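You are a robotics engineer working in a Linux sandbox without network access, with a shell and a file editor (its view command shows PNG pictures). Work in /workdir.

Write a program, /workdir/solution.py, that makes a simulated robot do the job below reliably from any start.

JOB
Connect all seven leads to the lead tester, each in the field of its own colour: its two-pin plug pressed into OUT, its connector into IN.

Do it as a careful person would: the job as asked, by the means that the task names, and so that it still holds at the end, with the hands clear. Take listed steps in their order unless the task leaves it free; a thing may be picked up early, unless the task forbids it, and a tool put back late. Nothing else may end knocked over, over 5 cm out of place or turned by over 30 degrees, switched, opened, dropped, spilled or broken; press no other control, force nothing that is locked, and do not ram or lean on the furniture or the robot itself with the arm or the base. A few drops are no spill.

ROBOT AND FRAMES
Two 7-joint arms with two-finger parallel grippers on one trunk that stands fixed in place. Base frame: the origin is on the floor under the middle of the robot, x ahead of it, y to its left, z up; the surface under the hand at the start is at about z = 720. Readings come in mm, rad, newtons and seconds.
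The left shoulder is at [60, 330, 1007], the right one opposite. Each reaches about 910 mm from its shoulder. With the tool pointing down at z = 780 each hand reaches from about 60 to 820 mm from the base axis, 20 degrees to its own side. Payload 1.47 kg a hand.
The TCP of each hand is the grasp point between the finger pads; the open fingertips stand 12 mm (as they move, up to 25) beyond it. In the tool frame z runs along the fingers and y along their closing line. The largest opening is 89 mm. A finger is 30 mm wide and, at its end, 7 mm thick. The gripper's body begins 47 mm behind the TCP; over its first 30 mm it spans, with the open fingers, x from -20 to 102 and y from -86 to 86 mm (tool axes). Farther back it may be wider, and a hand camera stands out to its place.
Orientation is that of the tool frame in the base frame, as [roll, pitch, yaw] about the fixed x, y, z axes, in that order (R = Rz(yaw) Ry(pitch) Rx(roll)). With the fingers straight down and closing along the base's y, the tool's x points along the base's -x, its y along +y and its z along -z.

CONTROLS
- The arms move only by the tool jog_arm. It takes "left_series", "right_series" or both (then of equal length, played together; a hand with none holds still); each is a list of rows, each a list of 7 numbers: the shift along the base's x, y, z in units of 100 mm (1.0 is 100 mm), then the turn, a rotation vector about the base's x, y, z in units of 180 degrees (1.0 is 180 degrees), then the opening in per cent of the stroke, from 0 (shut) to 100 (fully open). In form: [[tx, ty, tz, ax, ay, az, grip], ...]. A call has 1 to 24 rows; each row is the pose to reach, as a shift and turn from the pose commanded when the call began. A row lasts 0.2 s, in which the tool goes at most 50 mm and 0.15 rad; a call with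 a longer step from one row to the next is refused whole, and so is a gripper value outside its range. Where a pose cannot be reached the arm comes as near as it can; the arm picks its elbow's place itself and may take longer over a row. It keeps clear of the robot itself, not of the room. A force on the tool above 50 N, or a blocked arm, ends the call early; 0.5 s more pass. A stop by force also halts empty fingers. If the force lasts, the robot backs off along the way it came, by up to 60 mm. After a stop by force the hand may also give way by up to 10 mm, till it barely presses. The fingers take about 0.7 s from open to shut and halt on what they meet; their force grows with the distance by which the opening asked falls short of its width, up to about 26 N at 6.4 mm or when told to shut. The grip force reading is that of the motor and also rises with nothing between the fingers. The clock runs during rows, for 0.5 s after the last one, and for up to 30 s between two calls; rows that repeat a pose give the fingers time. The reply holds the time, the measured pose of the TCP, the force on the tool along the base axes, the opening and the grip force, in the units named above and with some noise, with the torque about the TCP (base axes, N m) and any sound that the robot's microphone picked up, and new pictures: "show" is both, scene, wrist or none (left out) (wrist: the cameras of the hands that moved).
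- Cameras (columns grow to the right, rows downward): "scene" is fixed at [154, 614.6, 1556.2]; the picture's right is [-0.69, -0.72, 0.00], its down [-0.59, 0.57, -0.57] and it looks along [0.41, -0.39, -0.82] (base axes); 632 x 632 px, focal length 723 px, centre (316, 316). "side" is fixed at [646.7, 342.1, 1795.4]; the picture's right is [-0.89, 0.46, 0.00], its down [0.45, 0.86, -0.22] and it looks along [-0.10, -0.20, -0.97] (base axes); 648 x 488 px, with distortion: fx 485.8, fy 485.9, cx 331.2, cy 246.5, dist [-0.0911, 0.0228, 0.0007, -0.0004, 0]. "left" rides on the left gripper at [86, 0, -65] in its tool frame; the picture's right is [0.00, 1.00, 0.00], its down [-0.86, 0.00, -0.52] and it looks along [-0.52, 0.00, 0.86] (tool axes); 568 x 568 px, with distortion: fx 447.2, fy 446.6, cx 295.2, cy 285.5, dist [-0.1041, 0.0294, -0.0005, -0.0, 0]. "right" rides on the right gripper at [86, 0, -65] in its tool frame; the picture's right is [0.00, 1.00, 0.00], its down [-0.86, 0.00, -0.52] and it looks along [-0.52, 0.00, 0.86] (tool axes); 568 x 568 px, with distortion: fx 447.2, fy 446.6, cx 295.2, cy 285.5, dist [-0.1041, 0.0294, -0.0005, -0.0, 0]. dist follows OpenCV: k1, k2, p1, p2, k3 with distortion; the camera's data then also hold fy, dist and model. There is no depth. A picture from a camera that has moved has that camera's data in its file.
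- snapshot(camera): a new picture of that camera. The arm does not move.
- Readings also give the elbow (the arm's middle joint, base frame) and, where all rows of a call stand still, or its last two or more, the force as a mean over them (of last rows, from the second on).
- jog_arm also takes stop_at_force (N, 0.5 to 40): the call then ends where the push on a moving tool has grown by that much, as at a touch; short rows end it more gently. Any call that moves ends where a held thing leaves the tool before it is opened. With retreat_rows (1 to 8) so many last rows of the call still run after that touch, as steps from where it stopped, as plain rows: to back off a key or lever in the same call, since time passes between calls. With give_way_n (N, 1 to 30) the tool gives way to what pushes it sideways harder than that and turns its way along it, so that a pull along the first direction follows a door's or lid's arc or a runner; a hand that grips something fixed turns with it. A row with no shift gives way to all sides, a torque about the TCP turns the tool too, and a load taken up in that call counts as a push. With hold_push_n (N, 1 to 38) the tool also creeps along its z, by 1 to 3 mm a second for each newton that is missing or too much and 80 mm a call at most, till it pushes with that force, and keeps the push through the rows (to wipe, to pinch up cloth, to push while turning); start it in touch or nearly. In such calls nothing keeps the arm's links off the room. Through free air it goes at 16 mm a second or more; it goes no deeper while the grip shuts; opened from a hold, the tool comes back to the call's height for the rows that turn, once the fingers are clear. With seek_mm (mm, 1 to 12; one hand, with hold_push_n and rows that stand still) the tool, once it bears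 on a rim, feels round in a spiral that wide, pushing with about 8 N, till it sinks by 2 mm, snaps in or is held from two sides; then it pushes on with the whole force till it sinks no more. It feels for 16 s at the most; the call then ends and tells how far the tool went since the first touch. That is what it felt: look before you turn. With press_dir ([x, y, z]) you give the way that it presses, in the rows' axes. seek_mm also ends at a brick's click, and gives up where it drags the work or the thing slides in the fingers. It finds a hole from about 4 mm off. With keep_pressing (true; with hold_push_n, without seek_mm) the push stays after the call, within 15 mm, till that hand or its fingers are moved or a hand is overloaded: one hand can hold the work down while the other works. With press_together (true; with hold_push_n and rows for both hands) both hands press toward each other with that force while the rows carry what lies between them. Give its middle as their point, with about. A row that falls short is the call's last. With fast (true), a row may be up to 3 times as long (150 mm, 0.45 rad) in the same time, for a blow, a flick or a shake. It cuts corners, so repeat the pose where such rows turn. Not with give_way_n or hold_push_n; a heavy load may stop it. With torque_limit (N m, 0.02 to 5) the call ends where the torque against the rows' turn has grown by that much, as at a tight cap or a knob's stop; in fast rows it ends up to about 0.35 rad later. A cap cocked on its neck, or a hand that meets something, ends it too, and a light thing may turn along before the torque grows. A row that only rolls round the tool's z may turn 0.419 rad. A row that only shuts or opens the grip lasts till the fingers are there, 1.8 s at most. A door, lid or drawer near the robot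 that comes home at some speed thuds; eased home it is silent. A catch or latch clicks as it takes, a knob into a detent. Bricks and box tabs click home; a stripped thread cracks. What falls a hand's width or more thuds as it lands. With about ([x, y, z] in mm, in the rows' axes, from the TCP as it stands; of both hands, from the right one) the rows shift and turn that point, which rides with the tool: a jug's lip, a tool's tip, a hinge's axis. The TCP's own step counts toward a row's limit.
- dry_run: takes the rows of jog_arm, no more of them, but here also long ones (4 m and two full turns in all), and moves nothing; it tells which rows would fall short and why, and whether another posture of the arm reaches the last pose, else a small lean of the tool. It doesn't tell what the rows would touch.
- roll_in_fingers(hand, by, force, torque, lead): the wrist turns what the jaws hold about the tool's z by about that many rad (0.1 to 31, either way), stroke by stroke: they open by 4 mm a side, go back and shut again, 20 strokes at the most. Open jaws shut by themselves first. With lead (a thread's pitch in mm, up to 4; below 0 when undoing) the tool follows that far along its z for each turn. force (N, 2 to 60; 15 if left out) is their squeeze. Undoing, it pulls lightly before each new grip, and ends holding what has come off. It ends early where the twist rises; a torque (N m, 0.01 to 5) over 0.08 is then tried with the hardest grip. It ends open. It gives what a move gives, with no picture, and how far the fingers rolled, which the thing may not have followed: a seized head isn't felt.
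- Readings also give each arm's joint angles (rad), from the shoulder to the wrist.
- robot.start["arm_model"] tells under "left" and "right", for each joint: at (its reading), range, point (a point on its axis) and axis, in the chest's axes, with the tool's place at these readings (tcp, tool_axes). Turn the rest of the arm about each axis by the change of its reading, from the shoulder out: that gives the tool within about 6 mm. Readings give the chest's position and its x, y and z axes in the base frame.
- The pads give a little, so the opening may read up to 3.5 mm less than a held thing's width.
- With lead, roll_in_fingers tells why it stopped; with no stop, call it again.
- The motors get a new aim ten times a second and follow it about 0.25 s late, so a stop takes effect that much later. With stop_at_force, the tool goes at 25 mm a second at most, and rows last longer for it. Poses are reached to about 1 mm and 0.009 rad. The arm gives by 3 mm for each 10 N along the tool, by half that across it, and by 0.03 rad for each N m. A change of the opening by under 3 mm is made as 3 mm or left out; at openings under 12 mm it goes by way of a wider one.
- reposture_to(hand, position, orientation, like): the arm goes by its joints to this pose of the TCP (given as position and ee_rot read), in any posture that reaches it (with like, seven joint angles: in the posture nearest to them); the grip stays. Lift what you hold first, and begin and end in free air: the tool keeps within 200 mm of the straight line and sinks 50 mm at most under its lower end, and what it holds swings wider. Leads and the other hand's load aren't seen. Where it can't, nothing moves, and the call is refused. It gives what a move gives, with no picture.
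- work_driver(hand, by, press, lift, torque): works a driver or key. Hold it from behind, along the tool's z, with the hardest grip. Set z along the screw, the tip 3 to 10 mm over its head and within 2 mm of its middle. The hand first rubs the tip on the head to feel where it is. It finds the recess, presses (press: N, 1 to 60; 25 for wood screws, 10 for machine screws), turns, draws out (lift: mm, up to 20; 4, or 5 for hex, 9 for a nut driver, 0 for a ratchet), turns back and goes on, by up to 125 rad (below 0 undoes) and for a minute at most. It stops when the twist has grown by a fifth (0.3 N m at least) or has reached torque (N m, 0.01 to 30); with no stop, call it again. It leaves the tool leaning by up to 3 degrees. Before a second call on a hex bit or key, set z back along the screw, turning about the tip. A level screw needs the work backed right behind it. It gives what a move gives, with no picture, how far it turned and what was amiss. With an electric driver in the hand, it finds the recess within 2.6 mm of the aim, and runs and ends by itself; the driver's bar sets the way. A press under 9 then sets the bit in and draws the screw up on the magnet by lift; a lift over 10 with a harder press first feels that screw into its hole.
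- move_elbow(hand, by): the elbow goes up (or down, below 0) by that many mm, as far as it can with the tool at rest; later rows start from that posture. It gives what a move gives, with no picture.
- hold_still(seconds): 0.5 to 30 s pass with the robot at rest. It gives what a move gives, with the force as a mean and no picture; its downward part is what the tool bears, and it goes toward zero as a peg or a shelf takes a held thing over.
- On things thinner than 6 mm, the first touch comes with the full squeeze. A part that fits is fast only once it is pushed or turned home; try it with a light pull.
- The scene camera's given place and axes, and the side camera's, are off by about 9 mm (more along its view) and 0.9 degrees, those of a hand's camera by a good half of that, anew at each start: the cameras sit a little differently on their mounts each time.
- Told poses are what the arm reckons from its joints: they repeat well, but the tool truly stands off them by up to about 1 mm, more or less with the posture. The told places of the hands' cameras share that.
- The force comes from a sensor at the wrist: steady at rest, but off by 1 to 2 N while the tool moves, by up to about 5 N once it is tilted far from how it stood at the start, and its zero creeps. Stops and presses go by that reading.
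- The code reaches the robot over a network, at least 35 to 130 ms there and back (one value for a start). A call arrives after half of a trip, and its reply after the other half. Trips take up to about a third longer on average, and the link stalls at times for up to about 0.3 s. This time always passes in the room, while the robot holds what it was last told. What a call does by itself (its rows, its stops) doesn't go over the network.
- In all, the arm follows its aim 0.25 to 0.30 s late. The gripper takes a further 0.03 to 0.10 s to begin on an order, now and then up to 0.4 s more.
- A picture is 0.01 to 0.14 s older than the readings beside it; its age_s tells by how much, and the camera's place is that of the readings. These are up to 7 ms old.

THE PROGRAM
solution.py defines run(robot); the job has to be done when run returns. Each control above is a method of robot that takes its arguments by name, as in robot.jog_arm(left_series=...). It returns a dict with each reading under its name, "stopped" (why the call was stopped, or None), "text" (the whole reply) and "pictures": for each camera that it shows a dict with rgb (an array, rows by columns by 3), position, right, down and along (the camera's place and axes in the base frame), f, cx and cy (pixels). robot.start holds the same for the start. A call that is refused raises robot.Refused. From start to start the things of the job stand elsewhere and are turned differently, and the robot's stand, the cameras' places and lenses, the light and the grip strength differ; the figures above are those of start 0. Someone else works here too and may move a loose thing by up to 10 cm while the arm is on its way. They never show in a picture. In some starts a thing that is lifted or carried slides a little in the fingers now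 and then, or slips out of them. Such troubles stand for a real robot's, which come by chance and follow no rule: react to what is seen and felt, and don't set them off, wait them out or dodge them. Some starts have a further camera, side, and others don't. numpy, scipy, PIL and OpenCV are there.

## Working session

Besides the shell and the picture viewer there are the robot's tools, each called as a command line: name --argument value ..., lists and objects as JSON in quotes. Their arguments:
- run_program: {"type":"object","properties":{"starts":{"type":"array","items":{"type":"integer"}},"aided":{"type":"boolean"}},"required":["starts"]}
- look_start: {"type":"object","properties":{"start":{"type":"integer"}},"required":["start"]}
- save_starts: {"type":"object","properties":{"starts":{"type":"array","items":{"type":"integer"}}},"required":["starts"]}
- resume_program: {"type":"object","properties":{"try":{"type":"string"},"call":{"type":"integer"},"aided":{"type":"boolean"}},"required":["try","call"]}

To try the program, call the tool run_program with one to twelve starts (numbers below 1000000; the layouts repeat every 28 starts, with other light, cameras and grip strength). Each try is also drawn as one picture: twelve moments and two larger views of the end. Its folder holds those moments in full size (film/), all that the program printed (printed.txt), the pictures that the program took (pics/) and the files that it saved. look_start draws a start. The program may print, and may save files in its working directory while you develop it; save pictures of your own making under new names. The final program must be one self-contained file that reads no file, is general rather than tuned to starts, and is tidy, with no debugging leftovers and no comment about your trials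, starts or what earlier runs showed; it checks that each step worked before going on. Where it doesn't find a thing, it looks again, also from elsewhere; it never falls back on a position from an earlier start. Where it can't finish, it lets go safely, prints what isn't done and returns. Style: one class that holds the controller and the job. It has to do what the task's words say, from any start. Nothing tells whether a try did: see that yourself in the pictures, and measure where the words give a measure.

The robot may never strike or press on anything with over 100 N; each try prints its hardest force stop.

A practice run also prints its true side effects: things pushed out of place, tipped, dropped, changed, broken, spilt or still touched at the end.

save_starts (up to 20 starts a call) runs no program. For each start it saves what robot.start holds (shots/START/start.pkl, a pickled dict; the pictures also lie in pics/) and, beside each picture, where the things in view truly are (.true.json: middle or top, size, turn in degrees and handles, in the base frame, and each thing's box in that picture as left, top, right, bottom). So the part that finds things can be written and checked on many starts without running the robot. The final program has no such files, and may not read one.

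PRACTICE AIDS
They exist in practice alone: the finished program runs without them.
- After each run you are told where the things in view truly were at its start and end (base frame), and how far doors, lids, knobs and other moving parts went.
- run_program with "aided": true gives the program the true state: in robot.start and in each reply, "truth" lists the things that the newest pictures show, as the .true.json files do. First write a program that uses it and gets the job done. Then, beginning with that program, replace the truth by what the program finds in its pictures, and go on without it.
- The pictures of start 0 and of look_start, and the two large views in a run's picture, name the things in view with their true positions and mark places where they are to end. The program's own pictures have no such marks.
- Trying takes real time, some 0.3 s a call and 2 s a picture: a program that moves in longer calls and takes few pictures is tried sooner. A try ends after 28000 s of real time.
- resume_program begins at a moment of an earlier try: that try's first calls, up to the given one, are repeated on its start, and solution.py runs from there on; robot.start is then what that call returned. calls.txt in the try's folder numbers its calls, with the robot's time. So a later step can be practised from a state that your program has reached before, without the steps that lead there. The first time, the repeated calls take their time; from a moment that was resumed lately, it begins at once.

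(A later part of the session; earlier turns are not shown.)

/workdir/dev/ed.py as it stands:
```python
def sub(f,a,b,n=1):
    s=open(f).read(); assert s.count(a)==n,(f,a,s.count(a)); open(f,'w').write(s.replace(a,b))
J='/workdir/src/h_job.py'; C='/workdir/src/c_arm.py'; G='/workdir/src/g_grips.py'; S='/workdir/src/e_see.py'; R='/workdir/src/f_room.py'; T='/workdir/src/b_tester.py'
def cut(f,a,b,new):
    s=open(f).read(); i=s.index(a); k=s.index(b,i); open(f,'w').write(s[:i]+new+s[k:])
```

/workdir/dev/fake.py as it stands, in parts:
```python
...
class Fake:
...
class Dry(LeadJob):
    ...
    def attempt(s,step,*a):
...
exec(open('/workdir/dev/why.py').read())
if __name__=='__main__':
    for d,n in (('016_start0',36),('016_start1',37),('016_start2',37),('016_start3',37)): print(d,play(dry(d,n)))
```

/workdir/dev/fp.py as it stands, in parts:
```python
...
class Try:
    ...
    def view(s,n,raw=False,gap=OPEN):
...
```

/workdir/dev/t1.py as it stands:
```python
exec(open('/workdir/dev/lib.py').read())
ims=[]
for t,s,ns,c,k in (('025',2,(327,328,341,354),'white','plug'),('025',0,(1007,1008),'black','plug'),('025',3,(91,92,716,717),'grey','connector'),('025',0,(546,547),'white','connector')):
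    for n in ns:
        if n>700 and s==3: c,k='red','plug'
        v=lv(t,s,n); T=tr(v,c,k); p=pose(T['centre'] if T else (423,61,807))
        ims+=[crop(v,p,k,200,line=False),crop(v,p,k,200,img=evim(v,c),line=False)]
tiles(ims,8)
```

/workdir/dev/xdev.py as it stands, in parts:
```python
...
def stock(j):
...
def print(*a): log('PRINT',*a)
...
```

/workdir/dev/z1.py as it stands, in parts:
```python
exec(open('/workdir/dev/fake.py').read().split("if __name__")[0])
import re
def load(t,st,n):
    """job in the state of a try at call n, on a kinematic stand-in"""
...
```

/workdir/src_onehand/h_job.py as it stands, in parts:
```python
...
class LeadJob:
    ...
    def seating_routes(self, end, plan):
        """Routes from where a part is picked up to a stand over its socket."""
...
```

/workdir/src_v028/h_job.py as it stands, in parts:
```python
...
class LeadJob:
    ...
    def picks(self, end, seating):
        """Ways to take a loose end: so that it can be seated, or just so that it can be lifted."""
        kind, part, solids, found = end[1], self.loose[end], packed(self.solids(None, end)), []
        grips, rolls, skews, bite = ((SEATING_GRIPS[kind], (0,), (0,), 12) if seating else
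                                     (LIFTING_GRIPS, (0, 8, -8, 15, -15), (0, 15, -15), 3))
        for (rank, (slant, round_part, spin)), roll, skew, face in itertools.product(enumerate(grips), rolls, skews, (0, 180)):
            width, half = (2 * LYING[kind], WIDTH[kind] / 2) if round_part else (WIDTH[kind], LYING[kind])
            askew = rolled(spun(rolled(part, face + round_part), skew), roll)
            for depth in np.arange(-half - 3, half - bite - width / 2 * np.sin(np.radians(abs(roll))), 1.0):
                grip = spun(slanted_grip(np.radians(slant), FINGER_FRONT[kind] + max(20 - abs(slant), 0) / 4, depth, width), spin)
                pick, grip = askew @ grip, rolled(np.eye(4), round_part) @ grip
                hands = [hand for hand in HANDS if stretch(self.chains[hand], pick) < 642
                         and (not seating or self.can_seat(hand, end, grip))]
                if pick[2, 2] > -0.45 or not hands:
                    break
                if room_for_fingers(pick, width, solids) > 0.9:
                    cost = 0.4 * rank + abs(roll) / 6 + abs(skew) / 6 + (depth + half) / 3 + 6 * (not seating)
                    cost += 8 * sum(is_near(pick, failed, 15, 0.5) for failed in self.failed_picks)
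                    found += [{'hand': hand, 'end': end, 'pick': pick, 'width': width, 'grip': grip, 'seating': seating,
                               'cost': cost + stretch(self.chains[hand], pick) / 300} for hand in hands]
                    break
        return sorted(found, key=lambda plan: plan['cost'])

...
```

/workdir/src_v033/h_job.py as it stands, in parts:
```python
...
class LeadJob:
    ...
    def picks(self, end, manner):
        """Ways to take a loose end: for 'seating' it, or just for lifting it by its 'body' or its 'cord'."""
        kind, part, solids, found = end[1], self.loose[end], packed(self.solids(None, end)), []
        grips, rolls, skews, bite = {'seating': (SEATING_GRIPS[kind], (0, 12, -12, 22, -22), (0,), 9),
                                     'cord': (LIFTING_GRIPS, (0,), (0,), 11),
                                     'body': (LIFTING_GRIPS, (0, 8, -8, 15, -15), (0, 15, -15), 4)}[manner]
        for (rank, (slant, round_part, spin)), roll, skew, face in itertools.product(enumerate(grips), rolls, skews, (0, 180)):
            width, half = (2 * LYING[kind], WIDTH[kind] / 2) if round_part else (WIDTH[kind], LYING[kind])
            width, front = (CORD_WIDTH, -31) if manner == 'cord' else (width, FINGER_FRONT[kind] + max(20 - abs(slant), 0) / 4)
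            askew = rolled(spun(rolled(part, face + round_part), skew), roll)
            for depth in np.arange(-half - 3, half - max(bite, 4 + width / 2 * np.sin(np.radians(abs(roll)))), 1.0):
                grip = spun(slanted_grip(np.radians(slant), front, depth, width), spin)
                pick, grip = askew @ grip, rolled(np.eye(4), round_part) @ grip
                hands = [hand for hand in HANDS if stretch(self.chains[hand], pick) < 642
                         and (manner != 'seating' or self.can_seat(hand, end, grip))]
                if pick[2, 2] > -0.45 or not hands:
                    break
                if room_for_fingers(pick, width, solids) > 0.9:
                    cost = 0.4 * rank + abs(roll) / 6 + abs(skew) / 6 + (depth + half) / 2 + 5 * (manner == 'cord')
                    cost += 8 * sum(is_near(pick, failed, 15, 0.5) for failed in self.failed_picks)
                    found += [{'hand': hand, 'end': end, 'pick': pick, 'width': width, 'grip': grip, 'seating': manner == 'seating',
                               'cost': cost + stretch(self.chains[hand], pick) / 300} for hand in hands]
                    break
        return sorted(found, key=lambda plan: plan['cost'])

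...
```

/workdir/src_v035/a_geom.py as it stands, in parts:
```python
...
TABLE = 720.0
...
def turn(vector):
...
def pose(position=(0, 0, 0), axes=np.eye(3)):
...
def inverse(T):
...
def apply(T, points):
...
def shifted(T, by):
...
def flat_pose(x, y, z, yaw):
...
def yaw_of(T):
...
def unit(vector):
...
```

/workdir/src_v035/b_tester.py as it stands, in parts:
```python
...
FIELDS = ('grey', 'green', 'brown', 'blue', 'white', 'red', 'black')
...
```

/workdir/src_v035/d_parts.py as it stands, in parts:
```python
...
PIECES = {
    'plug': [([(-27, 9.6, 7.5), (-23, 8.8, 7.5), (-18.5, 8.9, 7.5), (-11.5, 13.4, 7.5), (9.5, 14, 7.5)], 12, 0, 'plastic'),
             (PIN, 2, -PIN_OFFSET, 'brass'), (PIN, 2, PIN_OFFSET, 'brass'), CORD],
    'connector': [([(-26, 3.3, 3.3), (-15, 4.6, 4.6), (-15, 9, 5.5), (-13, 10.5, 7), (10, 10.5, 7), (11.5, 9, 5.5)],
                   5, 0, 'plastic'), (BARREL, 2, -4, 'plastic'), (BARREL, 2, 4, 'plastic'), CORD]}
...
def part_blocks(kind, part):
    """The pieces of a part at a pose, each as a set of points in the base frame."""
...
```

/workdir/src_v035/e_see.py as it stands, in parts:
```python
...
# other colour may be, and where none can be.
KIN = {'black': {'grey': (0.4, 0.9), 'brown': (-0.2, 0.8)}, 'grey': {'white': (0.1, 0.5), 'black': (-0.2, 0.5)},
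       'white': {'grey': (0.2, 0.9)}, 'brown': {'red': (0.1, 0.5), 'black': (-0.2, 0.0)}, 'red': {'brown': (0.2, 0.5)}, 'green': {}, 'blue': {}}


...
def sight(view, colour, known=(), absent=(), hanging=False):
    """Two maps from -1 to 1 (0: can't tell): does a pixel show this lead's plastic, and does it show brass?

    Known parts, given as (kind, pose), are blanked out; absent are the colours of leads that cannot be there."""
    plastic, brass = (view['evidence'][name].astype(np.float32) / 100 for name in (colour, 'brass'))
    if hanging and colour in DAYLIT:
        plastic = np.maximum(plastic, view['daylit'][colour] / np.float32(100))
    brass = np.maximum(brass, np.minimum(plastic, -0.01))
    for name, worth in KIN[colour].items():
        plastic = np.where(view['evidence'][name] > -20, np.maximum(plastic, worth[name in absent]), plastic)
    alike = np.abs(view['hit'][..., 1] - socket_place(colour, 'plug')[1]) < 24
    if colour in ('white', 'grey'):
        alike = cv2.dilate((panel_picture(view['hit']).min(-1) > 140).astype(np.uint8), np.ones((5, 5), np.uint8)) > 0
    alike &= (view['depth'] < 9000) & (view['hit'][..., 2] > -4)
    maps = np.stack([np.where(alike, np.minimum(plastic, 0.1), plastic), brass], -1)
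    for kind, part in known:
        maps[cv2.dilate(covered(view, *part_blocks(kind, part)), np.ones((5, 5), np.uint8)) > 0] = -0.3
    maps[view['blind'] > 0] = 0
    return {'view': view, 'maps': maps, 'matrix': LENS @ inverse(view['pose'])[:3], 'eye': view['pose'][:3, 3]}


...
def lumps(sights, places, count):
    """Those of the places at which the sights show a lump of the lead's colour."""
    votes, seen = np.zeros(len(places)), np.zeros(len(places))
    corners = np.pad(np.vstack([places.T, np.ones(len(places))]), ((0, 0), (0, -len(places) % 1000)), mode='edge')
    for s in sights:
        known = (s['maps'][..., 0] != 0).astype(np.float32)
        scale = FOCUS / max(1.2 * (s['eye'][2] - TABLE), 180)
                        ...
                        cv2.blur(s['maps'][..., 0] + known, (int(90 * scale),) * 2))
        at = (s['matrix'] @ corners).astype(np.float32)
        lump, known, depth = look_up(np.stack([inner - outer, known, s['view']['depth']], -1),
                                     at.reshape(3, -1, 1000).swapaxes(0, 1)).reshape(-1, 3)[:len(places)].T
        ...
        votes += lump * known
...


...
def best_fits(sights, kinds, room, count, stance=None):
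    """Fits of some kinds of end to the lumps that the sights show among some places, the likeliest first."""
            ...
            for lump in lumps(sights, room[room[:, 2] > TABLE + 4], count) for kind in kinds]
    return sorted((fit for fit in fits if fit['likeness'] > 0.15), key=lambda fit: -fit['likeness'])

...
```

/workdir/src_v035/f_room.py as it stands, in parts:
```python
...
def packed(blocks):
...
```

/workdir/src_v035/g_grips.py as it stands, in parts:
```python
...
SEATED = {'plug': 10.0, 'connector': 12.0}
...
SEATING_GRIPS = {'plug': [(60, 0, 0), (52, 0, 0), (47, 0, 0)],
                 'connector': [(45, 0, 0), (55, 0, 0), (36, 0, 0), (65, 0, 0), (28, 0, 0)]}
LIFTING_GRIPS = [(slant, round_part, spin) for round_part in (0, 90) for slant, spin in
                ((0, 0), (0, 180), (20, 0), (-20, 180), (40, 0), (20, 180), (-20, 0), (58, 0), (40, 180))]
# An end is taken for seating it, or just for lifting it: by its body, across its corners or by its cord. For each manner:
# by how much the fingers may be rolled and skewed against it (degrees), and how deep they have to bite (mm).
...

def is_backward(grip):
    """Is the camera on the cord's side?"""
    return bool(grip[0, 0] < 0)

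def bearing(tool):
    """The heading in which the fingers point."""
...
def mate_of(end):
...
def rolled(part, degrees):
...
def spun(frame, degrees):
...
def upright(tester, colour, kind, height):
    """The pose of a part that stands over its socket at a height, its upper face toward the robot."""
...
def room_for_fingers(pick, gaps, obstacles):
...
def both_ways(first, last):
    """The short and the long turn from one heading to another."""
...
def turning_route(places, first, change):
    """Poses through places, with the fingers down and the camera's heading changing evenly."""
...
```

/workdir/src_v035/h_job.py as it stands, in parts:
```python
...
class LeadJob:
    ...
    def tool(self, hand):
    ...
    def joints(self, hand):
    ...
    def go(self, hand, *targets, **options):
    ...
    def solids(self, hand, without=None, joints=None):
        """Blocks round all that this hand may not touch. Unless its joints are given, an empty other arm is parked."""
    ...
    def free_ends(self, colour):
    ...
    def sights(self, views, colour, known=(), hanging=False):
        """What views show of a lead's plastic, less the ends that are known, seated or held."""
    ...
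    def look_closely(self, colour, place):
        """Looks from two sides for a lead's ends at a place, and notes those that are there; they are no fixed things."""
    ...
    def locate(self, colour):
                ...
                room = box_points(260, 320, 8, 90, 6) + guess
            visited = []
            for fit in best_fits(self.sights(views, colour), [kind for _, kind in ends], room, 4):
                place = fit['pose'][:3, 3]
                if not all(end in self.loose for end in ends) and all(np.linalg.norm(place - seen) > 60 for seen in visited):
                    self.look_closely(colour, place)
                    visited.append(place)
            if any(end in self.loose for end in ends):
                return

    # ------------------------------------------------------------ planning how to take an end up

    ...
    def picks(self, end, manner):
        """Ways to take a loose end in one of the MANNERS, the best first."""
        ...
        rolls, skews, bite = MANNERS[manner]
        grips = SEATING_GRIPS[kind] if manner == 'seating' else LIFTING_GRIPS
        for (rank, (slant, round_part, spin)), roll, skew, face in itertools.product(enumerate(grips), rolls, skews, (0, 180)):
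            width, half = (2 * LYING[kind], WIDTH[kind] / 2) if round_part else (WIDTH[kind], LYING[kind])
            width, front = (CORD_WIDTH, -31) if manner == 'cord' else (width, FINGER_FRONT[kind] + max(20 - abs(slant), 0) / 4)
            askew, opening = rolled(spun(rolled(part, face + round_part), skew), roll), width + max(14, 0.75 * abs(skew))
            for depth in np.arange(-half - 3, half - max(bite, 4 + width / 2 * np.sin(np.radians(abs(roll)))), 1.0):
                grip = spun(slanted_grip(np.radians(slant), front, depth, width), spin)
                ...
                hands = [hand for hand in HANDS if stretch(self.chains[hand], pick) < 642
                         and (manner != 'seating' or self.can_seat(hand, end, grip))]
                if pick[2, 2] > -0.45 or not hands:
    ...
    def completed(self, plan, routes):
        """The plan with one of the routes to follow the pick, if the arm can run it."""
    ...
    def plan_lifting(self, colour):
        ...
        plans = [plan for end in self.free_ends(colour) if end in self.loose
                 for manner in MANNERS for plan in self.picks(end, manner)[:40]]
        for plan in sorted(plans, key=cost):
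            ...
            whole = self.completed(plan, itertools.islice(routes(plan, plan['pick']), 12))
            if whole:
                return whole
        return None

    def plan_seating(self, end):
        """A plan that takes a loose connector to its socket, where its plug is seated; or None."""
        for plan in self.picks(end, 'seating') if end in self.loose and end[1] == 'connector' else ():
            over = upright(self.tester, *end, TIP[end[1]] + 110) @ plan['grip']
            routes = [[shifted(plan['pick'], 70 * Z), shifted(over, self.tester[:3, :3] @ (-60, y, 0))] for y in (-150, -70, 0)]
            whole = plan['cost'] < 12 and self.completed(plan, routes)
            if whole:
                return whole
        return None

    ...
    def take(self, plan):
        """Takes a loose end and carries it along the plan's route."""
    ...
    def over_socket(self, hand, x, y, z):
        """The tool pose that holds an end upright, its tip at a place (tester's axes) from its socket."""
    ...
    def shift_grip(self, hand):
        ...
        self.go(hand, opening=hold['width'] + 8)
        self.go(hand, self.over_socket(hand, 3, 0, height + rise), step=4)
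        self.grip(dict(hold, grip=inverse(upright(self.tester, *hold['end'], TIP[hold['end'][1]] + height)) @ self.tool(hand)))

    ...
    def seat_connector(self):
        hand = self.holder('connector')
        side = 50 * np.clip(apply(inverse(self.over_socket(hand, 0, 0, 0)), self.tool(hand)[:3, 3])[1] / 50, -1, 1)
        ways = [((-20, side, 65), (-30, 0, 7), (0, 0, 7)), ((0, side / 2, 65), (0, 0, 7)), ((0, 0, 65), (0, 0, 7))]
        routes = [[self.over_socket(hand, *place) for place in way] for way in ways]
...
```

```bash
cd /workdir; cat > /tmp/e1.py <<'E'
exec(open('/workdir/dev/ed.py').read())
sub(S,'''    """Those of the places at which the sights show a lump of the lead's colour."""''','''    """Those of the places at which the sights show a lump of the lead's colour; a stripe is no lump."""''')
sub(S,'''        at = (s['matrix'] @ corners).astype(np.float32)
''','''        for angle in np.arange(12) * np.pi / 12:
            shift = np.round(50 * scale * np.array([np.cos(angle), np.sin(angle)])).astype(int)
            outer = np.maximum(outer, np.minimum(np.roll(inner, shift, (0, 1)), np.roll(inner, -shift, (0, 1))))
        at = (s['matrix'] @ corners).astype(np.float32)
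''')
sub(S,'''    for name, worth in KIN[colour].items():
        plastic = np.where(view['evidence'][name] > -20, np.maximum(plastic, worth[name in absent]), plastic)
''','''    panel = (view['depth'] < 9000) & (view['hit'][..., 2] > -4)
    for name, worth in KIN[colour].items():
        passes = (view['evidence'][name] > -20) & (hanging | ~panel)
        plastic = np.where(passes, np.maximum(plastic, worth[name in absent]), plastic)
''')
sub(S,'''    alike &= (view['depth'] < 9000) & (view['hit'][..., 2] > -4)
    maps = np.stack([np.where(alike, ''','''    maps = np.stack([np.where(alike & panel, ''')
sub(S,'''KIN = {'black': {'grey': (0.4, 0.9), 'brown': (-0.2, 0.8)}, 'grey': {'white': (0.1, 0.5), 'black': (-0.2, 0.5)},
       'white': {'grey': (0.2, 0.9)}, 'brown': {'red': (0.1, 0.5), 'black': (-0.2, 0.0)}, 'red': {'brown': (0.2, 0.5)}, 'green': {}, 'blue': {}}''',
'''KIN = {'black': {'grey': (0.4, 0.9), 'brown': (-0.2, 0.8)}, 'grey': {'white': (0.1, 0.5), 'black': (-0.2, 0.5)},
       'brown': {'red': (0.1, 0.5), 'black': (-0.2, 0.0)}, 'red': {'brown': (0.2, 0.5)}, 'white': {'grey': (0.2, 0.9)},
       'green': {}, 'blue': {}}''')
sub(J,'''            visited = []
            for fit in best_fits(self.sights(views, colour), [kind for _, kind in ends], room, 4):
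                place = fit['pose'][:3, 3]
                if not all(end in self.loose for end in ends) and all(np.linalg.norm(place - seen) > 60 for seen in visited):
                    self.look_closely(colour, place)
                    visited.append(place)
''','''            fits, visited = best_fits(self.sights(views, colour), [kind for _, kind in ends], room, 8), []
            for place in [fit['pose'][:3, 3] for fit in fits] or [guess]:
                if all(end in self.loose for end in ends) or len(visited) == 4:
                    break
                if all(np.linalg.norm(place - seen) > 60 for seen in visited):
                    self.look_closely(colour, place)
                    visited.append(place)
''')
# edgewise seating
sub(G,'''LIFTING_GRIPS = [(slant, round_part, spin) for round_part in (0, 90) for slant, spin in
                ((0, 0)''','''# A connector that lies on its edge is seated from the left, where the fields are still empty.
EDGEWISE_GRIPS = [(45, 90, 0), (55, 90, 0), (36, 90, 0), (65, 90, 0), (36, 90, 180)]
LIFTING_GRIPS = [(slant, round_part, spin) for round_part in (0, 90) for slant, spin in
                 ((0, 0)''')
sub(J,'''        grips = SEATING_GRIPS[kind] if manner == 'seating' else LIFTING_GRIPS
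''','''        grips = SEATING_GRIPS[kind] + EDGEWISE_GRIPS * (mate_of(end) in self.seated) if manner == 'seating' else LIFTING_GRIPS
''')
cut(J,'''        for plan in self.picks(end, 'seating') if end in self.loose''','''            if whole:
                return whole
        return None

    def plan(self''','''        for plan in self.picks(end, 'seating') if end in self.loose and end[1] == 'connector' else ():
            hand, home = plan['hand'], upright(self.tester, *end, SEATED[end[1]]) @ plan['grip']
            over = pose(home[:3, 3] + 125 * Z, turn(Z * (yaw_of(self.tester) - bearing(home))) @ home[:3, :3])
            routes = [[shifted(plan['pick'], 70 * Z), shifted(over, self.tester[:3, :3] @ (-60, y, 0))] for y in (-150, -70, 0)]
            fits = plan['cost'] < 12 and room_for_fingers(home, [plan['width']], packed(self.solids(hand, end))) > 0
            whole = fits and self.completed(plan, routes)
''')
sub(J,'''        side = 50 * np.clip(apply(inverse(self.over_socket(hand, 0, 0, 0)), self.tool(hand)[:3, 3])[1] / 50, -1, 1)
''','''        side = np.clip((self.tool(hand) - self.over_socket(hand, 0, 0, 0))[:3, 3] @ self.tester[:3, 1], -50, 50)
''')
sub(J,'''        self.go(hand, self.over_socket(hand, 3, 0, height + rise), step=4)
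''','''        self.go(hand, shifted(self.over_socket(hand, 0, 0, height + rise), 3 * unit(seated[:3, 2] * (1, 1, 0))), step=4)
''')
E
python /tmp/e1.py; python /tmp/t1.py; cat dev/why.py
```

```text
[array([691., -77., 746.]), array([721., -71., 728.]), array([715., -71., 758.]), array([685., -77., 770.]), array([961., 193., 764.]), array([937., 181., 794.]), array([985., 205., 734.]), array([691., -95., 728.]), array([925.,  61., 800.]), array([ 967., -275.,  788.]), array([1009., -293.,  740.]), array([925., 163., 806.])]
[('connector', array([719., -72., 731.]), np.float64(0.7)), ('connector', array([718., -71., 738.]), np.float64(0.68)), ('plug', array([689., -78., 751.]), np.float64(0.51)), ('plug', array([688., -74., 740.]), np.float64(0.43)), ('connector', array([691., -85., 748.]), np.float64(0.38)), ('plug', array([719., -82., 734.]), np.float64(0.29)), ('plug', array([717., -75., 751.]), np.float64(0.27)), ('connector', array([690., -81., 748.]), np.float64(0.18))] 1.8319649696350098
[array([688., -86., 742.]), array([947., 124., 756.]), array([870., 117., 812.]), array([849., 117., 826.]), array([968., 117., 742.]), array([667., -65., 777.]), array([723., -79., 728.]), array([926., 124., 770.]), array([597., 600., 805.]), array([898., 110., 791.]), array([611., 621., 784.]), array([982., 670., 735.])]
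[] 5.307610511779785
WHY=[]
def rehearse(chain, joints, legs):
    at = arm_at(chain, joints)[0]
    for li,(targets, gap, obstacles) in enumerate(legs):
        for si,goal in enumerate(steps(at, targets)):
            before, most = joints, 0.1 + np.dot(distance(at, goal), (1 / 120, 2.5))
            joints, at, links = follow(chain, joints, goal)
            if not has_arrived(chain, joints, at, goal): WHY.append(f'leg{li}.{si} reach {goal[:3,3].round()} q={joints.round(2).tolist()} err={np.abs(at-goal)[:3].max():.1f}'); return None
            if np.abs(joints - before)[::2].max() > min(most,0.5): WHY.append(f'leg{li}.{si} jump {goal[:3,3].round()} q={joints.round(2).tolist()}'); return None
            balls=np.vstack([hand_at(goal, gap), link_balls(*links)])
            if clearance(balls, obstacles) < 0:
                k=int(np.argmin([clearance(balls,(obstacles[0][i:i+1],obstacles[1][i:i+1])) for i in range(len(obstacles[0]))]))
                b=int(np.argmin([clearance(balls[i:i+1],(obstacles[0][k:k+1],obstacles[1][k:k+1])) for i in range(len(balls))]))
                F=obstacles[0][k]; WHY.append(f'leg{li}.{si} touch {goal[:3,3].round()} block{k} at {(-F[:,:3].T@F[:,3]).round()} half {obstacles[1][k].round()} ball{b}/{len(balls)} {balls[b].round()} by {clearance(balls, obstacles):.1f}'); return None
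    WHY.append('ok')
    return joints
_gl=gliding
def gliding(*a):
    r=_gl(*a)
    if r is None: WHY.append(f'glide {a[1].round(1).tolist()} -> {a[2].round(1).tolist()}')
    return r
```

```bash
cd /workdir; cat > /tmp/e2.py <<'E'
exec(open('/workdir/dev/ed.py').read())
sub(S,'''    return sorted((fit for fit in fits if fit['likeness'] > 0.15), key=lambda fit: -fit['likeness'])''','''    return sorted(fits, key=lambda fit: -fit['likeness'])''')
cut(J,'''            fits, visited = best_fits(''','''            if any(end in self.loose for end in ends):
                return

    # ------------------------------------------------------------ planning''','''            visited = []
            for fit in best_fits(self.sights(views, colour), [kind for _, kind in ends], room, 8):
                place, enough = fit['pose'][:3, 3], all if fit['likeness'] > 0.15 else any
                if enough(end in self.loose for end in ends) or len(visited) == 3:
                    break
                if all(np.linalg.norm(place - seen) > 60 for seen in visited):
                    self.look_closely(colour, place)
                    visited.append(place)
''')
E
python /tmp/e2.py; cat > /tmp/t4.py <<'E'
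exec(open('/workdir/dev/fake.py').read().split("if __name__")[0])
S=pickle.load(open('/workdir/runs/036_start329/stock.pkl','rb'))
def mk(tester=None,colour='black'):
    j=Dry(Fake(pickle.load(open('/workdir/shots/21/start.pkl','rb')))); j.tester=S['tester'] if tester is None else tester; j.room=S['room']; j.tester_known=True
    j.seated={(c,k) for c in FIELDS[:FIELDS.index(colour)] for k in PIECES}|{(colour,'plug')}; j.txt=''; j.offset=0; return j
def lying(x,y,yaw,roll):
    p=rolled(flat_pose(x,y,0,np.radians(yaw)),roll); return shifted(p,Z*(TABLE-np.vstack(part_blocks('connector',p))[:,2].min()))
def one(a):
    global JOB
    yaw,roll=a; JOB=j=mk(); j.loose={('black','connector'):lying(493,235,yaw,roll)}; t=time.time()
    p=j.plan('black')
    if not p: return '   -   '
    j.take(p)
    for _ in range(1): j.attempt(j.advance,'black')
    return f"{'F' if p['width']>20 else 'E'}{np.degrees(np.arcsin(p['grip'][0,2])):.0f}{'b' if is_backward(p['grip']) else ' '}{'ok' if not j.free_ends('black') else 'XX'}{'T' if j.robot.trouble else ' '}"
if __name__=='__main__':
    from multiprocessing import Pool
    rolls=(0,20,30,40,50,63,90,120,135,150); P=Pool(2)
    print('    ',*[f'{r:7d}' for r in rolls])
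    for yaw in range(-180,180,30): print(f'{yaw:4d}',*P.map(one,[(yaw,r) for r in rolls]),flush=True)
E
time python /tmp/t4.py
```

```text
           0      20      30      40      50      63      90     120     135     150
-180 F28 ok  F36 ok  F36 ok     -       -       -    E36 XX  E36 XX     -    F28 ok 
-150 F36 ok  F45 ok  F45 ok     -       -    E36 XX  E45 XX  E45 ok     -    F36 ok 
-120 F45 ok  F45 ok  F45 ok     -    E45 XX  E45 XX  E45 XX  E55 XX     -    F45 ok 
 -90 F45 ok  F45 ok  F45 ok     -    E45 XX  E45 XX  E45 XX  E45 XX     -    F45 ok 
 -60 F45 ok  F45 ok  F45 ok     -    E45 XX  E45 XX  E45 XX  E45 XX  E45 XX  F45 ok 
 -30 F45 ok  F45 ok  F45 ok     -    E45 XX  E45 XX  E45 XX  E45 XX  E45 XX  F45 ok 
   0 F55 ok  F45 okT F45 okT    -    E45 XX  E45 XX  E55 XX  E45 XX  E45 XX  F45 ok 
  30 F45 ok  F45 ok  F45 ok     -    E36 XX  E45 XX  E45 ok  E45 XX  E45 XX  F45 ok 
  60 F45 ok  F45 ok  F45 ok     -    E36bXX  E45 XX  E45 ok  E45 ok     -    F45 ok 
  90 F45 ok  F45 ok  F45 ok     -       -    E45 XX  E45 XX  E45 ok     -    F55 ok 
 120 F36 ok  F36 ok  F28 ok     -       -    E45 XX  E36 XX     -       -       -   
 150 F28 ok  F28 ok  F28 ok     -       -       -       -       -       -       -   
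real	0m32.433s
user	0m56.757s
sys	0m0.130s
```

```bash
cd /workdir; cat > /tmp/t5.py <<'E'
exec(open('/tmp/t4.py').read().split("if __name__=='__main__':\n    from")[0])
import collections,re
for yaw,roll in ((-141,63),(-90,90)):
    JOB=j=mk(); j.loose={('black','connector'):lying(493,235,yaw,roll)}
    p=j.plan('black'); j.take(p); h=p['hand']; print(h,j.tool(h)[:3],j.joints(h)); WHY.clear()
    j.seat_connector(); print(j.txt, j.over_socket(h,0,0,7)[:3])
    for w in WHY[:36]: print('  ',w[:200])
E
python /tmp/t5.py
```

```text
left [[ -0.7   0.2   0.7 579. ]
 [  0.2   1.   -0.2 282.2]
 [ -0.7   0.   -0.7 931.8]] [-1.6  0.2  1.5  2.6 -0.6 -0.2 -2.9]
 Lc [[  0.2   1.   -0.2 637.2]
 [  0.7  -0.2  -0.7 267.2]
 [ -0.7   0.   -0.7 827.7]]
   leg0.0 reach [582. 281. 928.] q=[-1.52, 0.32, 1.43, 2.52, -0.68, -0.14, -3.03] err=0.0
   leg0.0 reach [584. 281. 928.] q=[-1.5, 0.32, 1.42, 2.52, -0.67, -0.14, -3.03] err=0.0
   leg0.0 reach [584. 281. 928.] q=[-1.5, 0.32, 1.42, 2.52, -0.67, -0.14, -3.03] err=0.0
   ok
   glide [-1.6, 0.2, 1.5, 2.6, -0.6, -0.2, -2.9] -> [-0.3, 0.6, 0.2, 1.5, 0.6, 1.4, 0.9]
   ok
   glide [-1.6, 0.2, 1.5, 2.6, -0.6, -0.2, -2.9] -> [-0.3, 0.7, 0.2, 1.4, 0.6, 1.4, 1.0]
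   ok
   glide [-1.6, 0.2, 1.5, 2.6, -0.6, -0.2, -2.9] -> [-0.3, 0.7, 0.2, 1.4, 0.6, 1.4, 1.0]
   ok
   glide [-1.6, 0.2, 1.5, 2.6, -0.6, -0.2, -2.9] -> [0.1, 0.7, -0.4, 1.5, 0.9, 1.5, 0.8]
   ok
   glide [-1.6, 0.2, 1.5, 2.6, -0.6, -0.2, -2.9] -> [0.1, 0.7, -0.3, 1.4, 0.9, 1.6, 0.8]
   ok
   glide [-1.6, 0.2, 1.5, 2.6, -0.6, -0.2, -2.9] -> [0.1, 0.7, -0.3, 1.4, 0.9, 1.6, 0.8]
   ok
   glide [-1.6, 0.2, 1.5, 2.6, -0.6, -0.2, -2.9] -> [-0.7, 0.8, 0.8, 1.6, 0.2, 1.3, 1.2]
   ok
   glide [-1.6, 0.2, 1.5, 2.6, -0.6, -0.2, -2.9] -> [-0.7, 0.9, 0.8, 1.5, 0.2, 1.3, 1.2]
   ok
   glide [-1.6, 0.2, 1.5, 2.6, -0.6, -0.2, -2.9] -> [-0.7, 0.9, 0.8, 1.5, 0.2, 1.3, 1.2]
   ok
   glide [-1.6, 0.2, 1.5, 2.6, -0.6, -0.2, -2.9] -> [0.3, 0.8, -0.7, 1.5, 1.1, 1.7, 0.7]
   ok
   glide [-1.6, 0.2, 1.5, 2.6, -0.6, -0.2, -2.9] -> [0.3, 0.8, -0.7, 1.4, 1.1, 1.7, 0.8]
   ok
   glide [-1.6, 0.2, 1.5, 2.6, -0.6, -0.2, -2.9] -> [0.3, 0.8, -0.7, 1.4, 1.1, 1.7, 0.8]
   leg0.0 touch [618. 272. 886.] block1 at [ 500. 1082. 1250.] half [1000.  418. 1250.] ball248/251 [ 284.  625. 1076.   58.] by -18.4
   leg0.0 touch [637. 267. 886.] block1 at [ 500. 1082. 1250.] half [1000.  418. 1250.] ball248/251 [ 300.  614. 1061.   58.] by -7.1
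   leg0.0 touch [637. 267. 886.] block1 at [ 500. 1082. 1250.] half [1000.  418. 1250.] ball248/251 [ 300.  614. 1061.   58.] by -7.1
   leg0.0 touch [618. 272. 886.] block1 at [ 500. 1082. 1250.] half [1000.  418. 1250.] ball248/251 [291. 627. 982.  58.] by -19.8
   leg0.0 touch [637. 267. 886.] block1 at [ 500. 1082. 1250.] half [1000.  418. 1250.] ball248/251 [305. 613. 984.  58.] by -5.7
   leg0.0 touch [637. 267. 886.] block1 at [ 500. 1082. 1250.] half [1000.  418. 1250.] ball248/251 [305. 613. 984.  58.] by -5.7
   ok
   leg0.5 reach [612. 272. 923.] q=[-1.19, 1.01, 1.55, 1.9, -0.86, 1.08, -3.01] err=0.0
   leg0.5 reach [619. 270. 923.] q=[-1.16, 1.03, 1.54, 1.87, -0.88, 1.09, -3.01] err=0.0
left [[ -0.7   0.2   0.7 540.9]
 [  0.2   1.   -0.2 134.1]
 [ -0.7  -0.   -0.7 931.9]] [ 0.6 -0.  -0.3  2.4 -1.7 -0.  -1.4]
 Lc [[  0.2   1.   -0.2 636.5]
 [  0.7  -0.2  -0.7 264.3]
 [ -0.7   0.   -0.7 827.7]]
   leg0.0 reach [546. 141. 928.] q=[0.3, 0.05, -0.12, 2.23, -2.11, -0.17, -1.16] err=7.7
   leg0.0 reach [548. 143. 928.] q=[0.28, 0.06, -0.1, 2.23, -2.07, -0.17, -1.21] err=8.1
   leg0.0 reach [549. 145. 928.] q=[0.27, 0.05, -0.1, 2.24, -2.04, -0.18, -1.25] err=8.7
   ok
   glide [0.6, -0.0, -0.3, 2.4, -1.7, -0.0, -1.4] -> [-0.2, 0.6, 0.2, 1.6, 0.7, 1.3, 1.0]
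   ok
   glide [0.6, -0.0, -0.3, 2.4, -1.7, -0.0, -1.4] -> [-0.3, 0.7, 0.2, 1.5, 0.6, 1.4, 1.0]
   ok
   glide [0.6, -0.0, -0.3, 2.4, -1.7, -0.0, -1.4] -> [-0.3, 0.7, 0.2, 1.4, 0.6, 1.4, 1.0]
   ok
   glide [0.6, -0.0, -0.3, 2.4, -1.7, -0.0, -1.4] -> [0.2, 0.6, -0.4, 1.6, 0.9, 1.5, 0.8]
   ok
   glide [0.6, -0.0, -0.3, 2.4, -1.7, -0.0, -1.4] -> [0.1, 0.7, -0.3, 1.5, 0.9, 1.5, 0.9]
   ok
   glide [0.6, -0.0, -0.3, 2.4, -1.7, -0.0, -1.4] -> [0.1, 0.7, -0.3, 1.4, 0.9, 1.6, 0.8]
   ok
   glide [0.6, -0.0, -0.3, 2.4, -1.7, -0.0, -1.4] -> [-0.7, 0.7, 0.8, 1.7, 0.3, 1.2, 1.2]
   ok
   glide [0.6, -0.0, -0.3, 2.4, -1.7, -0.0, -1.4] -> [-0.7, 0.8, 0.9, 1.5, 0.2, 1.2, 1.3]
   ok
   glide [0.6, -0.0, -0.3, 2.4, -1.7, -0.0, -1.4] -> [-0.7, 0.9, 0.8, 1.5, 0.2, 1.3, 1.2]
   ok
   glide [0.6, -0.0, -0.3, 2.4, -1.7, -0.0, -1.4] -> [0.5, 0.7, -0.8, 1.6, 1.1, 1.6, 0.7]
   ok
   glide [0.6, -0.0, -0.3, 2.4, -1.7, -0.0, -1.4] -> [0.4, 0.8, -0.7, 1.4, 1.1, 1.7, 0.8]
   ok
   glide [0.6, -0.0, -0.3, 2.4, -1.7, -0.0, -1.4] -> [0.3, 0.8, -0.7, 1.4, 1.1, 1.7, 0.8]
   leg0.0 touch [605. 221. 886.] block1 at [ 500. 1082. 1250.] half [1000.  418. 1250.] ball248/251 [ 297.  617. 1075.   58.] by -10.0
   leg0.0 touch [630. 240. 886.] block1 at [ 500. 1082. 1250.] half [1000.  418. 1250.] ball248/251 [ 305.  611. 1062.   58.] by -3.7
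   leg0.0 touch [636. 264. 886.] block1 at [ 500. 1082. 1250.] half [1000.  418. 1250.] ball248/251 [ 300.  614. 1062.   58.] by -6.9
   leg0.0 touch [605. 221. 886.] block1 at [ 500. 1082. 1250.] half [1000.  418. 1250.] ball248/251 [303. 619. 983.  58.] by -11.8
   leg0.0 touch [630. 240. 886.] block1 at [ 500. 1082. 1250.] half [1000.  418. 1250.] ball248/251 [311. 610. 984.  58.] by -2.7
   leg0.0 touch [636. 264. 886.] block1 at [ 500. 1082. 1250.] half [1000.  418. 1250.] ball248/251 [306. 612. 984.  58.] by -5.5
   leg0.0 jump [549. 146. 934.] q=[0.59, -0.05, -0.31, 2.46, -0.83, 0.07, -2.23]
   ok
   glide [0.6, -0.0, -0.3, 2.4, -1.7, -0.0, -1.4] -> [0.2, 0.3, -0.0, 1.8, 0.0, 1.1, -2.7]
```

```bash
cd /workdir; cat > /tmp/e3.py <<'E'
exec(open('/workdir/dev/ed.py').read())
sub(G,'''EDGEWISE_GRIPS = [(45, 90, 0), (55, 90, 0), (36, 90, 0), (65, 90, 0), (36, 90, 180)]''','''EDGEWISE_GRIPS = [(28, 90, 180), (20, 90, 180), (12, 90, 180)]''')
E
python /tmp/e3.py; time python /tmp/t4.py
```

```text
           0      20      30      40      50      63      90     120     135     150
-180 F28 ok  F36 ok  F36 ok     -       -       -    E12bXX  E12bok     -    F28 ok 
-150 F36 ok  F45 ok  F45 ok     -       -    E12bXX  E12bXX  E28bok  E20bok  F36 ok 
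-120 F45 ok  F45 ok  F45 ok     -    E28bXX  E28bXX  E28bok  E28bXX  E20bok  F45 ok 
 -90 F45 ok  F45 ok  F45 ok     -    E28bXX  E28bXX  E28bXX  E28bXX  E28bXX  F45 ok 
 -60 F45 ok  F45 ok  F45 ok     -    E28bXX  E28bXX  E28bXX  E28bXX     -    F45 ok 
 -30 F45 ok  F45 ok  F45 ok     -       -    E28bXX  E28bXX     -       -    F45 ok 
   0 F55 ok  F45 okT F45 okT    -       -    E28bXX  E12bXX  E20bXX     -    F45 ok 
  30 F45 ok  F45 ok  F45 ok     -    E28bXX  E28bXX  E28bXX  E28bok  E20bok  F45 ok 
  60 F45 ok  F45 ok  F45 ok     -    E28bXX  E28bXX  E28bXX  E28bok     -    F45 ok 
  90 F45 ok  F45 ok  F45 ok     -    E28bXX  E28bXX  E28bXX  E28bok     -    F55 ok 
 120 F36 ok  F36 ok  F28 ok     -    E20bXX  E12bXX  E12bok  E12bXX     -       -   
 150 F28 ok  F28 ok  F28 ok     -       -       -       -       -       -       -   
real	0m36.048s
user	1m4.947s
sys	0m0.141s
```

```bash
cd /workdir; sed -i 's/WHY\[:36\]/WHY[:14]+WHY[-8:]/' /tmp/t5.py; python /tmp/t5.py
```

```text
left [[  0.5  -0.3   0.9 542.2]
 [ -0.1  -1.   -0.2 139.7]
 [  0.9  -0.   -0.5 928.6]] [ 1.4  0.3 -1.   2.7  0.1 -0.8  0.2]
 Lc [[ -0.1  -1.   -0.2 637.9]
 [ -0.5   0.2  -0.9 270. ]
 [  0.9   0.   -0.5 824.4]]
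   leg0.8 reach [590. 205. 894.] q=[0.22, 1.04, -0.67, 1.44, -1.53, -1.65, 0.77] err=0.1
   leg0.9 reach [617. 228. 890.] q=[-0.11, 1.24, -0.28, 0.82, -1.85, -1.62, 1.02] err=0.2
   leg0.9 reach [622. 248. 890.] q=[-0.18, 1.34, -0.23, 0.59, -1.9, -1.65, 1.12] err=0.9
   ok
   glide [1.4, 0.3, -1.0, 2.7, 0.1, -0.8, 0.2] -> [-0.2, 0.7, 0.0, 1.5, 0.9, 1.6, -2.3]
   ok
   glide [1.4, 0.3, -1.0, 2.7, 0.1, -0.8, 0.2] -> [-0.2, 0.8, 0.0, 1.3, 0.9, 1.6, -2.3]
   ok
   glide [1.4, 0.3, -1.0, 2.7, 0.1, -0.8, 0.2] -> [-0.2, 0.9, 0.0, 1.3, 0.9, 1.7, -2.3]
   ok
   glide [1.4, 0.3, -1.0, 2.7, 0.1, -0.8, 0.2] -> [0.1, 0.8, -0.4, 1.5, 1.2, 1.8, -2.4]
   ok
   glide [1.4, 0.3, -1.0, 2.7, 0.1, -0.8, 0.2] -> [0.1, 0.9, -0.4, 1.3, 1.2, 1.8, -2.4]
   ok
   ok
   glide [1.4, 0.3, -1.0, 2.7, 0.1, -0.8, 0.2] -> [-0.8, 1.1, 0.9, 1.3, 0.3, 1.4, -2.0]
   ok
   glide [1.4, 0.3, -1.0, 2.7, 0.1, -0.8, 0.2] -> [-0.8, 0.9, 0.8, 1.6, 0.4, 1.3, -2.1]
   ok
   glide [1.4, 0.3, -1.0, 2.7, 0.1, -0.8, 0.2] -> [-0.7, 1.0, 0.8, 1.4, 0.4, 1.4, -2.0]
   ok
   glide [1.4, 0.3, -1.0, 2.7, 0.1, -0.8, 0.2] -> [-0.7, 1.0, 0.8, 1.3, 0.4, 1.4, -2.0]
left [[  0.5  -0.2   0.9 541.1]
 [ -0.1  -1.   -0.2 134.9]
 [  0.9   0.   -0.5 928.4]] [ 1.1 -0.1 -0.7  2.4 -2.7  0.3  2.8]
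 Lc [[ -0.1  -1.   -0.2 636.7]
 [ -0.5   0.2  -0.9 265.1]
 [  0.9   0.   -0.5 824.4]]
   leg0.0 reach [546. 142. 925.] q=[0.8, -0.06, -0.32, 2.4, -2.73, 0.3, 2.78] err=52.0
   leg0.0 reach [549. 144. 925.] q=[0.81, -0.05, -0.34, 2.39, -2.73, 0.3, 2.78] err=53.7
   leg0.0 reach [549. 146. 925.] q=[0.79, -0.05, -0.32, 2.4, -2.73, 0.3, 2.78] err=55.1
   ok
   glide [1.1, -0.1, -0.7, 2.4, -2.7, 0.3, 2.8] -> [-0.2, 0.7, 0.0, 1.5, 0.9, 1.6, -2.3]
   ok
   glide [1.1, -0.1, -0.7, 2.4, -2.7, 0.3, 2.8] -> [-0.2, 0.8, 0.0, 1.4, 0.9, 1.6, -2.3]
   ok
   glide [1.1, -0.1, -0.7, 2.4, -2.7, 0.3, 2.8] -> [-0.2, 0.9, 0.0, 1.3, 0.9, 1.7, -2.3]
   ok
   glide [1.1, -0.1, -0.7, 2.4, -2.7, 0.3, 2.8] -> [0.1, 0.8, -0.4, 1.5, 1.2, 1.7, -2.4]
   ok
   glide [1.1, -0.1, -0.7, 2.4, -2.7, 0.3, 2.8] -> [0.1, 0.9, -0.4, 1.3, 1.2, 1.8, -2.4]
   ok
   ok
   glide [1.1, -0.1, -0.7, 2.4, -2.7, 0.3, 2.8] -> [-0.8, 1.0, 0.9, 1.3, 0.3, 1.4, -2.0]
   ok
   glide [1.1, -0.1, -0.7, 2.4, -2.7, 0.3, 2.8] -> [-0.8, 0.9, 0.8, 1.6, 0.4, 1.3, -2.1]
   ok
   glide [1.1, -0.1, -0.7, 2.4, -2.7, 0.3, 2.8] -> [-0.7, 1.0, 0.8, 1.4, 0.4, 1.4, -2.0]
   ok
   glide [1.1, -0.1, -0.7, 2.4, -2.7, 0.3, 2.8] -> [-0.7, 1.0, 0.8, 1.3, 0.4, 1.4, -2.0]
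```

```bash
cd /workdir; cat > /tmp/e4.py <<'E'
exec(open('/workdir/dev/ed.py').read())
cut(J,'''            hand, home = plan['hand'], upright(''','''            if whole:
                return whole
        return None

    def plan(self''','''            pick, home = plan['pick'], upright(self.tester, *end, SEATED[end[1]]) @ plan['grip']
            lifted, over = shifted(pick, 70 * Z), shifted(home, self.tester[:3, :3] @ (-60, 0, 110))
            above = self.above(plan['hand'], shifted(over, -60 * Z))[:3, 3]
            routes = [[lifted, *turning_route([np.append(pick[:2, 3], above[2]), above], yaw_of(pick), change), over]
                      for change in both_ways(yaw_of(pick), yaw_of(over))]
            fits = plan['cost'] < 12 and room_for_fingers(home, [plan['width']], packed(self.solids(plan['hand'], end))) > 0
            whole = fits and self.completed(plan, routes)
''')
E
python /tmp/e4.py; time python /tmp/t4.py
```

```text
           0      20      30      40      50      63      90     120     135     150
-180 F28 ok  F36 ok  F36 ok     -       -       -    E12bok  E12bok     -    F28 ok 
-150    -       -       -       -       -    E12bok  E12bok  E28bok  E20bok     -   
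-120 F55 ok  F55 ok  F55 ok     -    E28bok  E28bok  E28bok  E28bok  E20bok  F45 ok 
 -90 F45 ok  F55 ok  F55 ok     -    E28bok  E28bok  E28bok  E28bok  E28bok  F55 ok 
 -60 F55 ok  F45 ok     -       -    E28bok  E28bok  E28bok  E28bok     -    F36 ok 
 -30    -    F55 ok     -       -    E28bok  E28bok  E20bok     -       -       -   
   0    -       -       -       -       -    E20bok  E12bok  E28bok  E20bok     -   
  30 F55 ok  F55 ok  F55 ok     -    E28bok  E28bok  E28bok  E28bok  E20bok     -   
  60 F55 ok  F45 ok  F45 ok     -    E28bok  E28bok  E28bok  E28bok     -    F55 ok 
  90 F45 ok  F45 ok  F55 ok     -    E28bok  E28bok  E28bok  E28bok     -    F45 ok 
 120 F28 ok     -       -       -    E20bok  E20bok  E12bok  E12bok     -       -   
 150    -    F28 ok     -       -       -       -       -       -       -    F28 ok 
real	0m26.754s
user	0m46.761s
sys	0m0.124s
```

```bash
cd /workdir; cat > /tmp/e5.py <<'E'
exec(open('/workdir/dev/ed.py').read())
cut(J,'''    def plan_seating(self, end):''','''    def plan(self''','''    def seating_routes(self, plan, home):
        """Routes that take a connector from its pick to before its socket; with the camera behind, it turns fingers down."""
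        pick, lifted = plan['pick'], shifted(plan['pick'], 70 * Z)
        overs = [shifted(home, self.tester[:3, :3] @ (-60, y, 124)) for y in (-150, -70, 0)]
        if not is_backward(plan['grip']):
            return [[lifted, over] for over in overs]
        places = [np.append(pick[:2, 3], overs[-1][2, 3]), overs[-1][:3, 3]]
        return [[lifted, *turning_route(places, yaw_of(pick), change), overs[-1]]
                for change in both_ways(yaw_of(pick), yaw_of(home))]

    def plan_seating(self, end):
        """A plan that takes a loose connector to its socket, where its plug is seated; or None."""
        if end not in self.loose or end[1] != 'connector':
            return None
        for plan in sorted(self.picks(end, 'seating') + self.picks(end, 'edgewise'), key=lambda plan: plan['cost']):
            home = upright(self.tester, *end, SEATED[end[1]]) @ plan['grip']
            if plan['cost'] < 12.5 and room_for_fingers(home, [plan['width']], packed(self.solids(plan['hand'], end))) > 0:
                whole = self.completed(plan, self.seating_routes(plan, home))
                if whole:
                    return whole
        return None

''')
sub(J,'''        grips = SEATING_GRIPS[kind] + EDGEWISE_GRIPS * (mate_of(end) in self.seated) if manner == 'seating' else LIFTING_GRIPS
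''','''        grips = {'seating': SEATING_GRIPS[kind], 'edgewise': EDGEWISE_GRIPS}.get(manner, LIFTING_GRIPS)
        seating = grips is not LIFTING_GRIPS
''')
sub(J,'''            askew, opening = rolled(spun(rolled(part, face + round_part), skew), roll), width + max(14, 0.75 * abs(skew))
''','''            askew = rolled(spun(rolled(part, face + round_part), skew), roll)
            opening = width + max(14, 0.75 * abs(skew), 0.45 * abs(roll))
''')
sub(J,'''(manner != 'seating' or self.can_seat''','''(not seating or self.can_seat''')
sub(J,''''seating': manner == 'seating', 'cost\'''',''''seating': seating, 'cost\'''')
sub(J,'''                 for manner in MANNERS for plan in self.picks(end, manner)[:40]]''','''                 for manner in ('seating', 'body', 'corners', 'cord') for plan in self.picks(end, manner)[:40]]''')
cut(G,'''# An end is taken for seating it, or just''','''

def is_backward''','''# An end is taken for seating it (flat or edgewise), or just for lifting it: by its body, across its corners or by its cord.
# For each manner: by how much the fingers may be rolled and skewed against it (degrees), and how deep they have to bite (mm).
MANNERS = {'seating': ((0, 12, -12, 22, -22), (0,), 9), 'edgewise': ((0, 12, -12, 25, -25, 40, -40), (0,), 11),
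           'body': ((0, 8, -8, 15, -15), (0, 15, -15), 4), 'corners': ((0, 8, -8), (30, -30), 6), 'cord': ((0,), (0,), 11)}
''')
E
python /tmp/e5.py; time python /tmp/t4.py
```

```text
           0      20      30      40      50      63      90     120     135     150
-180 F28 ok  F36 ok  F36 ok     -    E12bok  E12bok  E12bok  E12bok  E12bok     -   
-150 F36 ok  F45 ok  F45 ok  E12bok  E12bok  E12bok  E12bok  E28bok  E28bok  F36 ok 
-120 F45 ok  F45 ok  F45 ok  E28bok  E28bok  E28bok  E28bok  E28bok  E28bok  F45 ok 
 -90 F45 ok  F45 ok  F45 ok  E28bok  E28bok  E28bok  E28bok  E28bok  E28bok  F45 ok 
 -60 F45 ok  F45 ok  F45 ok  E28bok  E28bok  E28bok  E28bok  E28bok  E28bok  F45 ok 
 -30 F45 ok  F45 ok  F45 ok  E28bok  E20bok  E28bok  E20bok  E12bok  E12bok  F45 ok 
   0 F55 ok  F45 ok  F45 ok     -    E12bok  E20bok  E12bok  E28bok  E28bok  F45 ok 
  30 F45 ok  F45 ok  F45 ok  E20bok  E28bok  E28bok  E28bok  E28bok  E28bok  F45 ok 
  60 F45 ok  F45 ok  F45 ok  E28bok  E28bok  E28bok  E28bok  E28bok  E28bok  F45 ok 
  90 F45 ok  F45 ok  F45 ok  E28bok  E28bok  E28bok  E28bok  E28bok  E28bok  F55 ok 
 120 F36 ok  F36 ok  F28 ok  E12bok  E12bok  E12bok  E12bok  E12bok  E12bok     -   
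 150    -    F28 ok  F28 ok     -       -       -       -       -       -       -   
real	0m25.163s
user	0m42.935s
sys	0m0.174s
```

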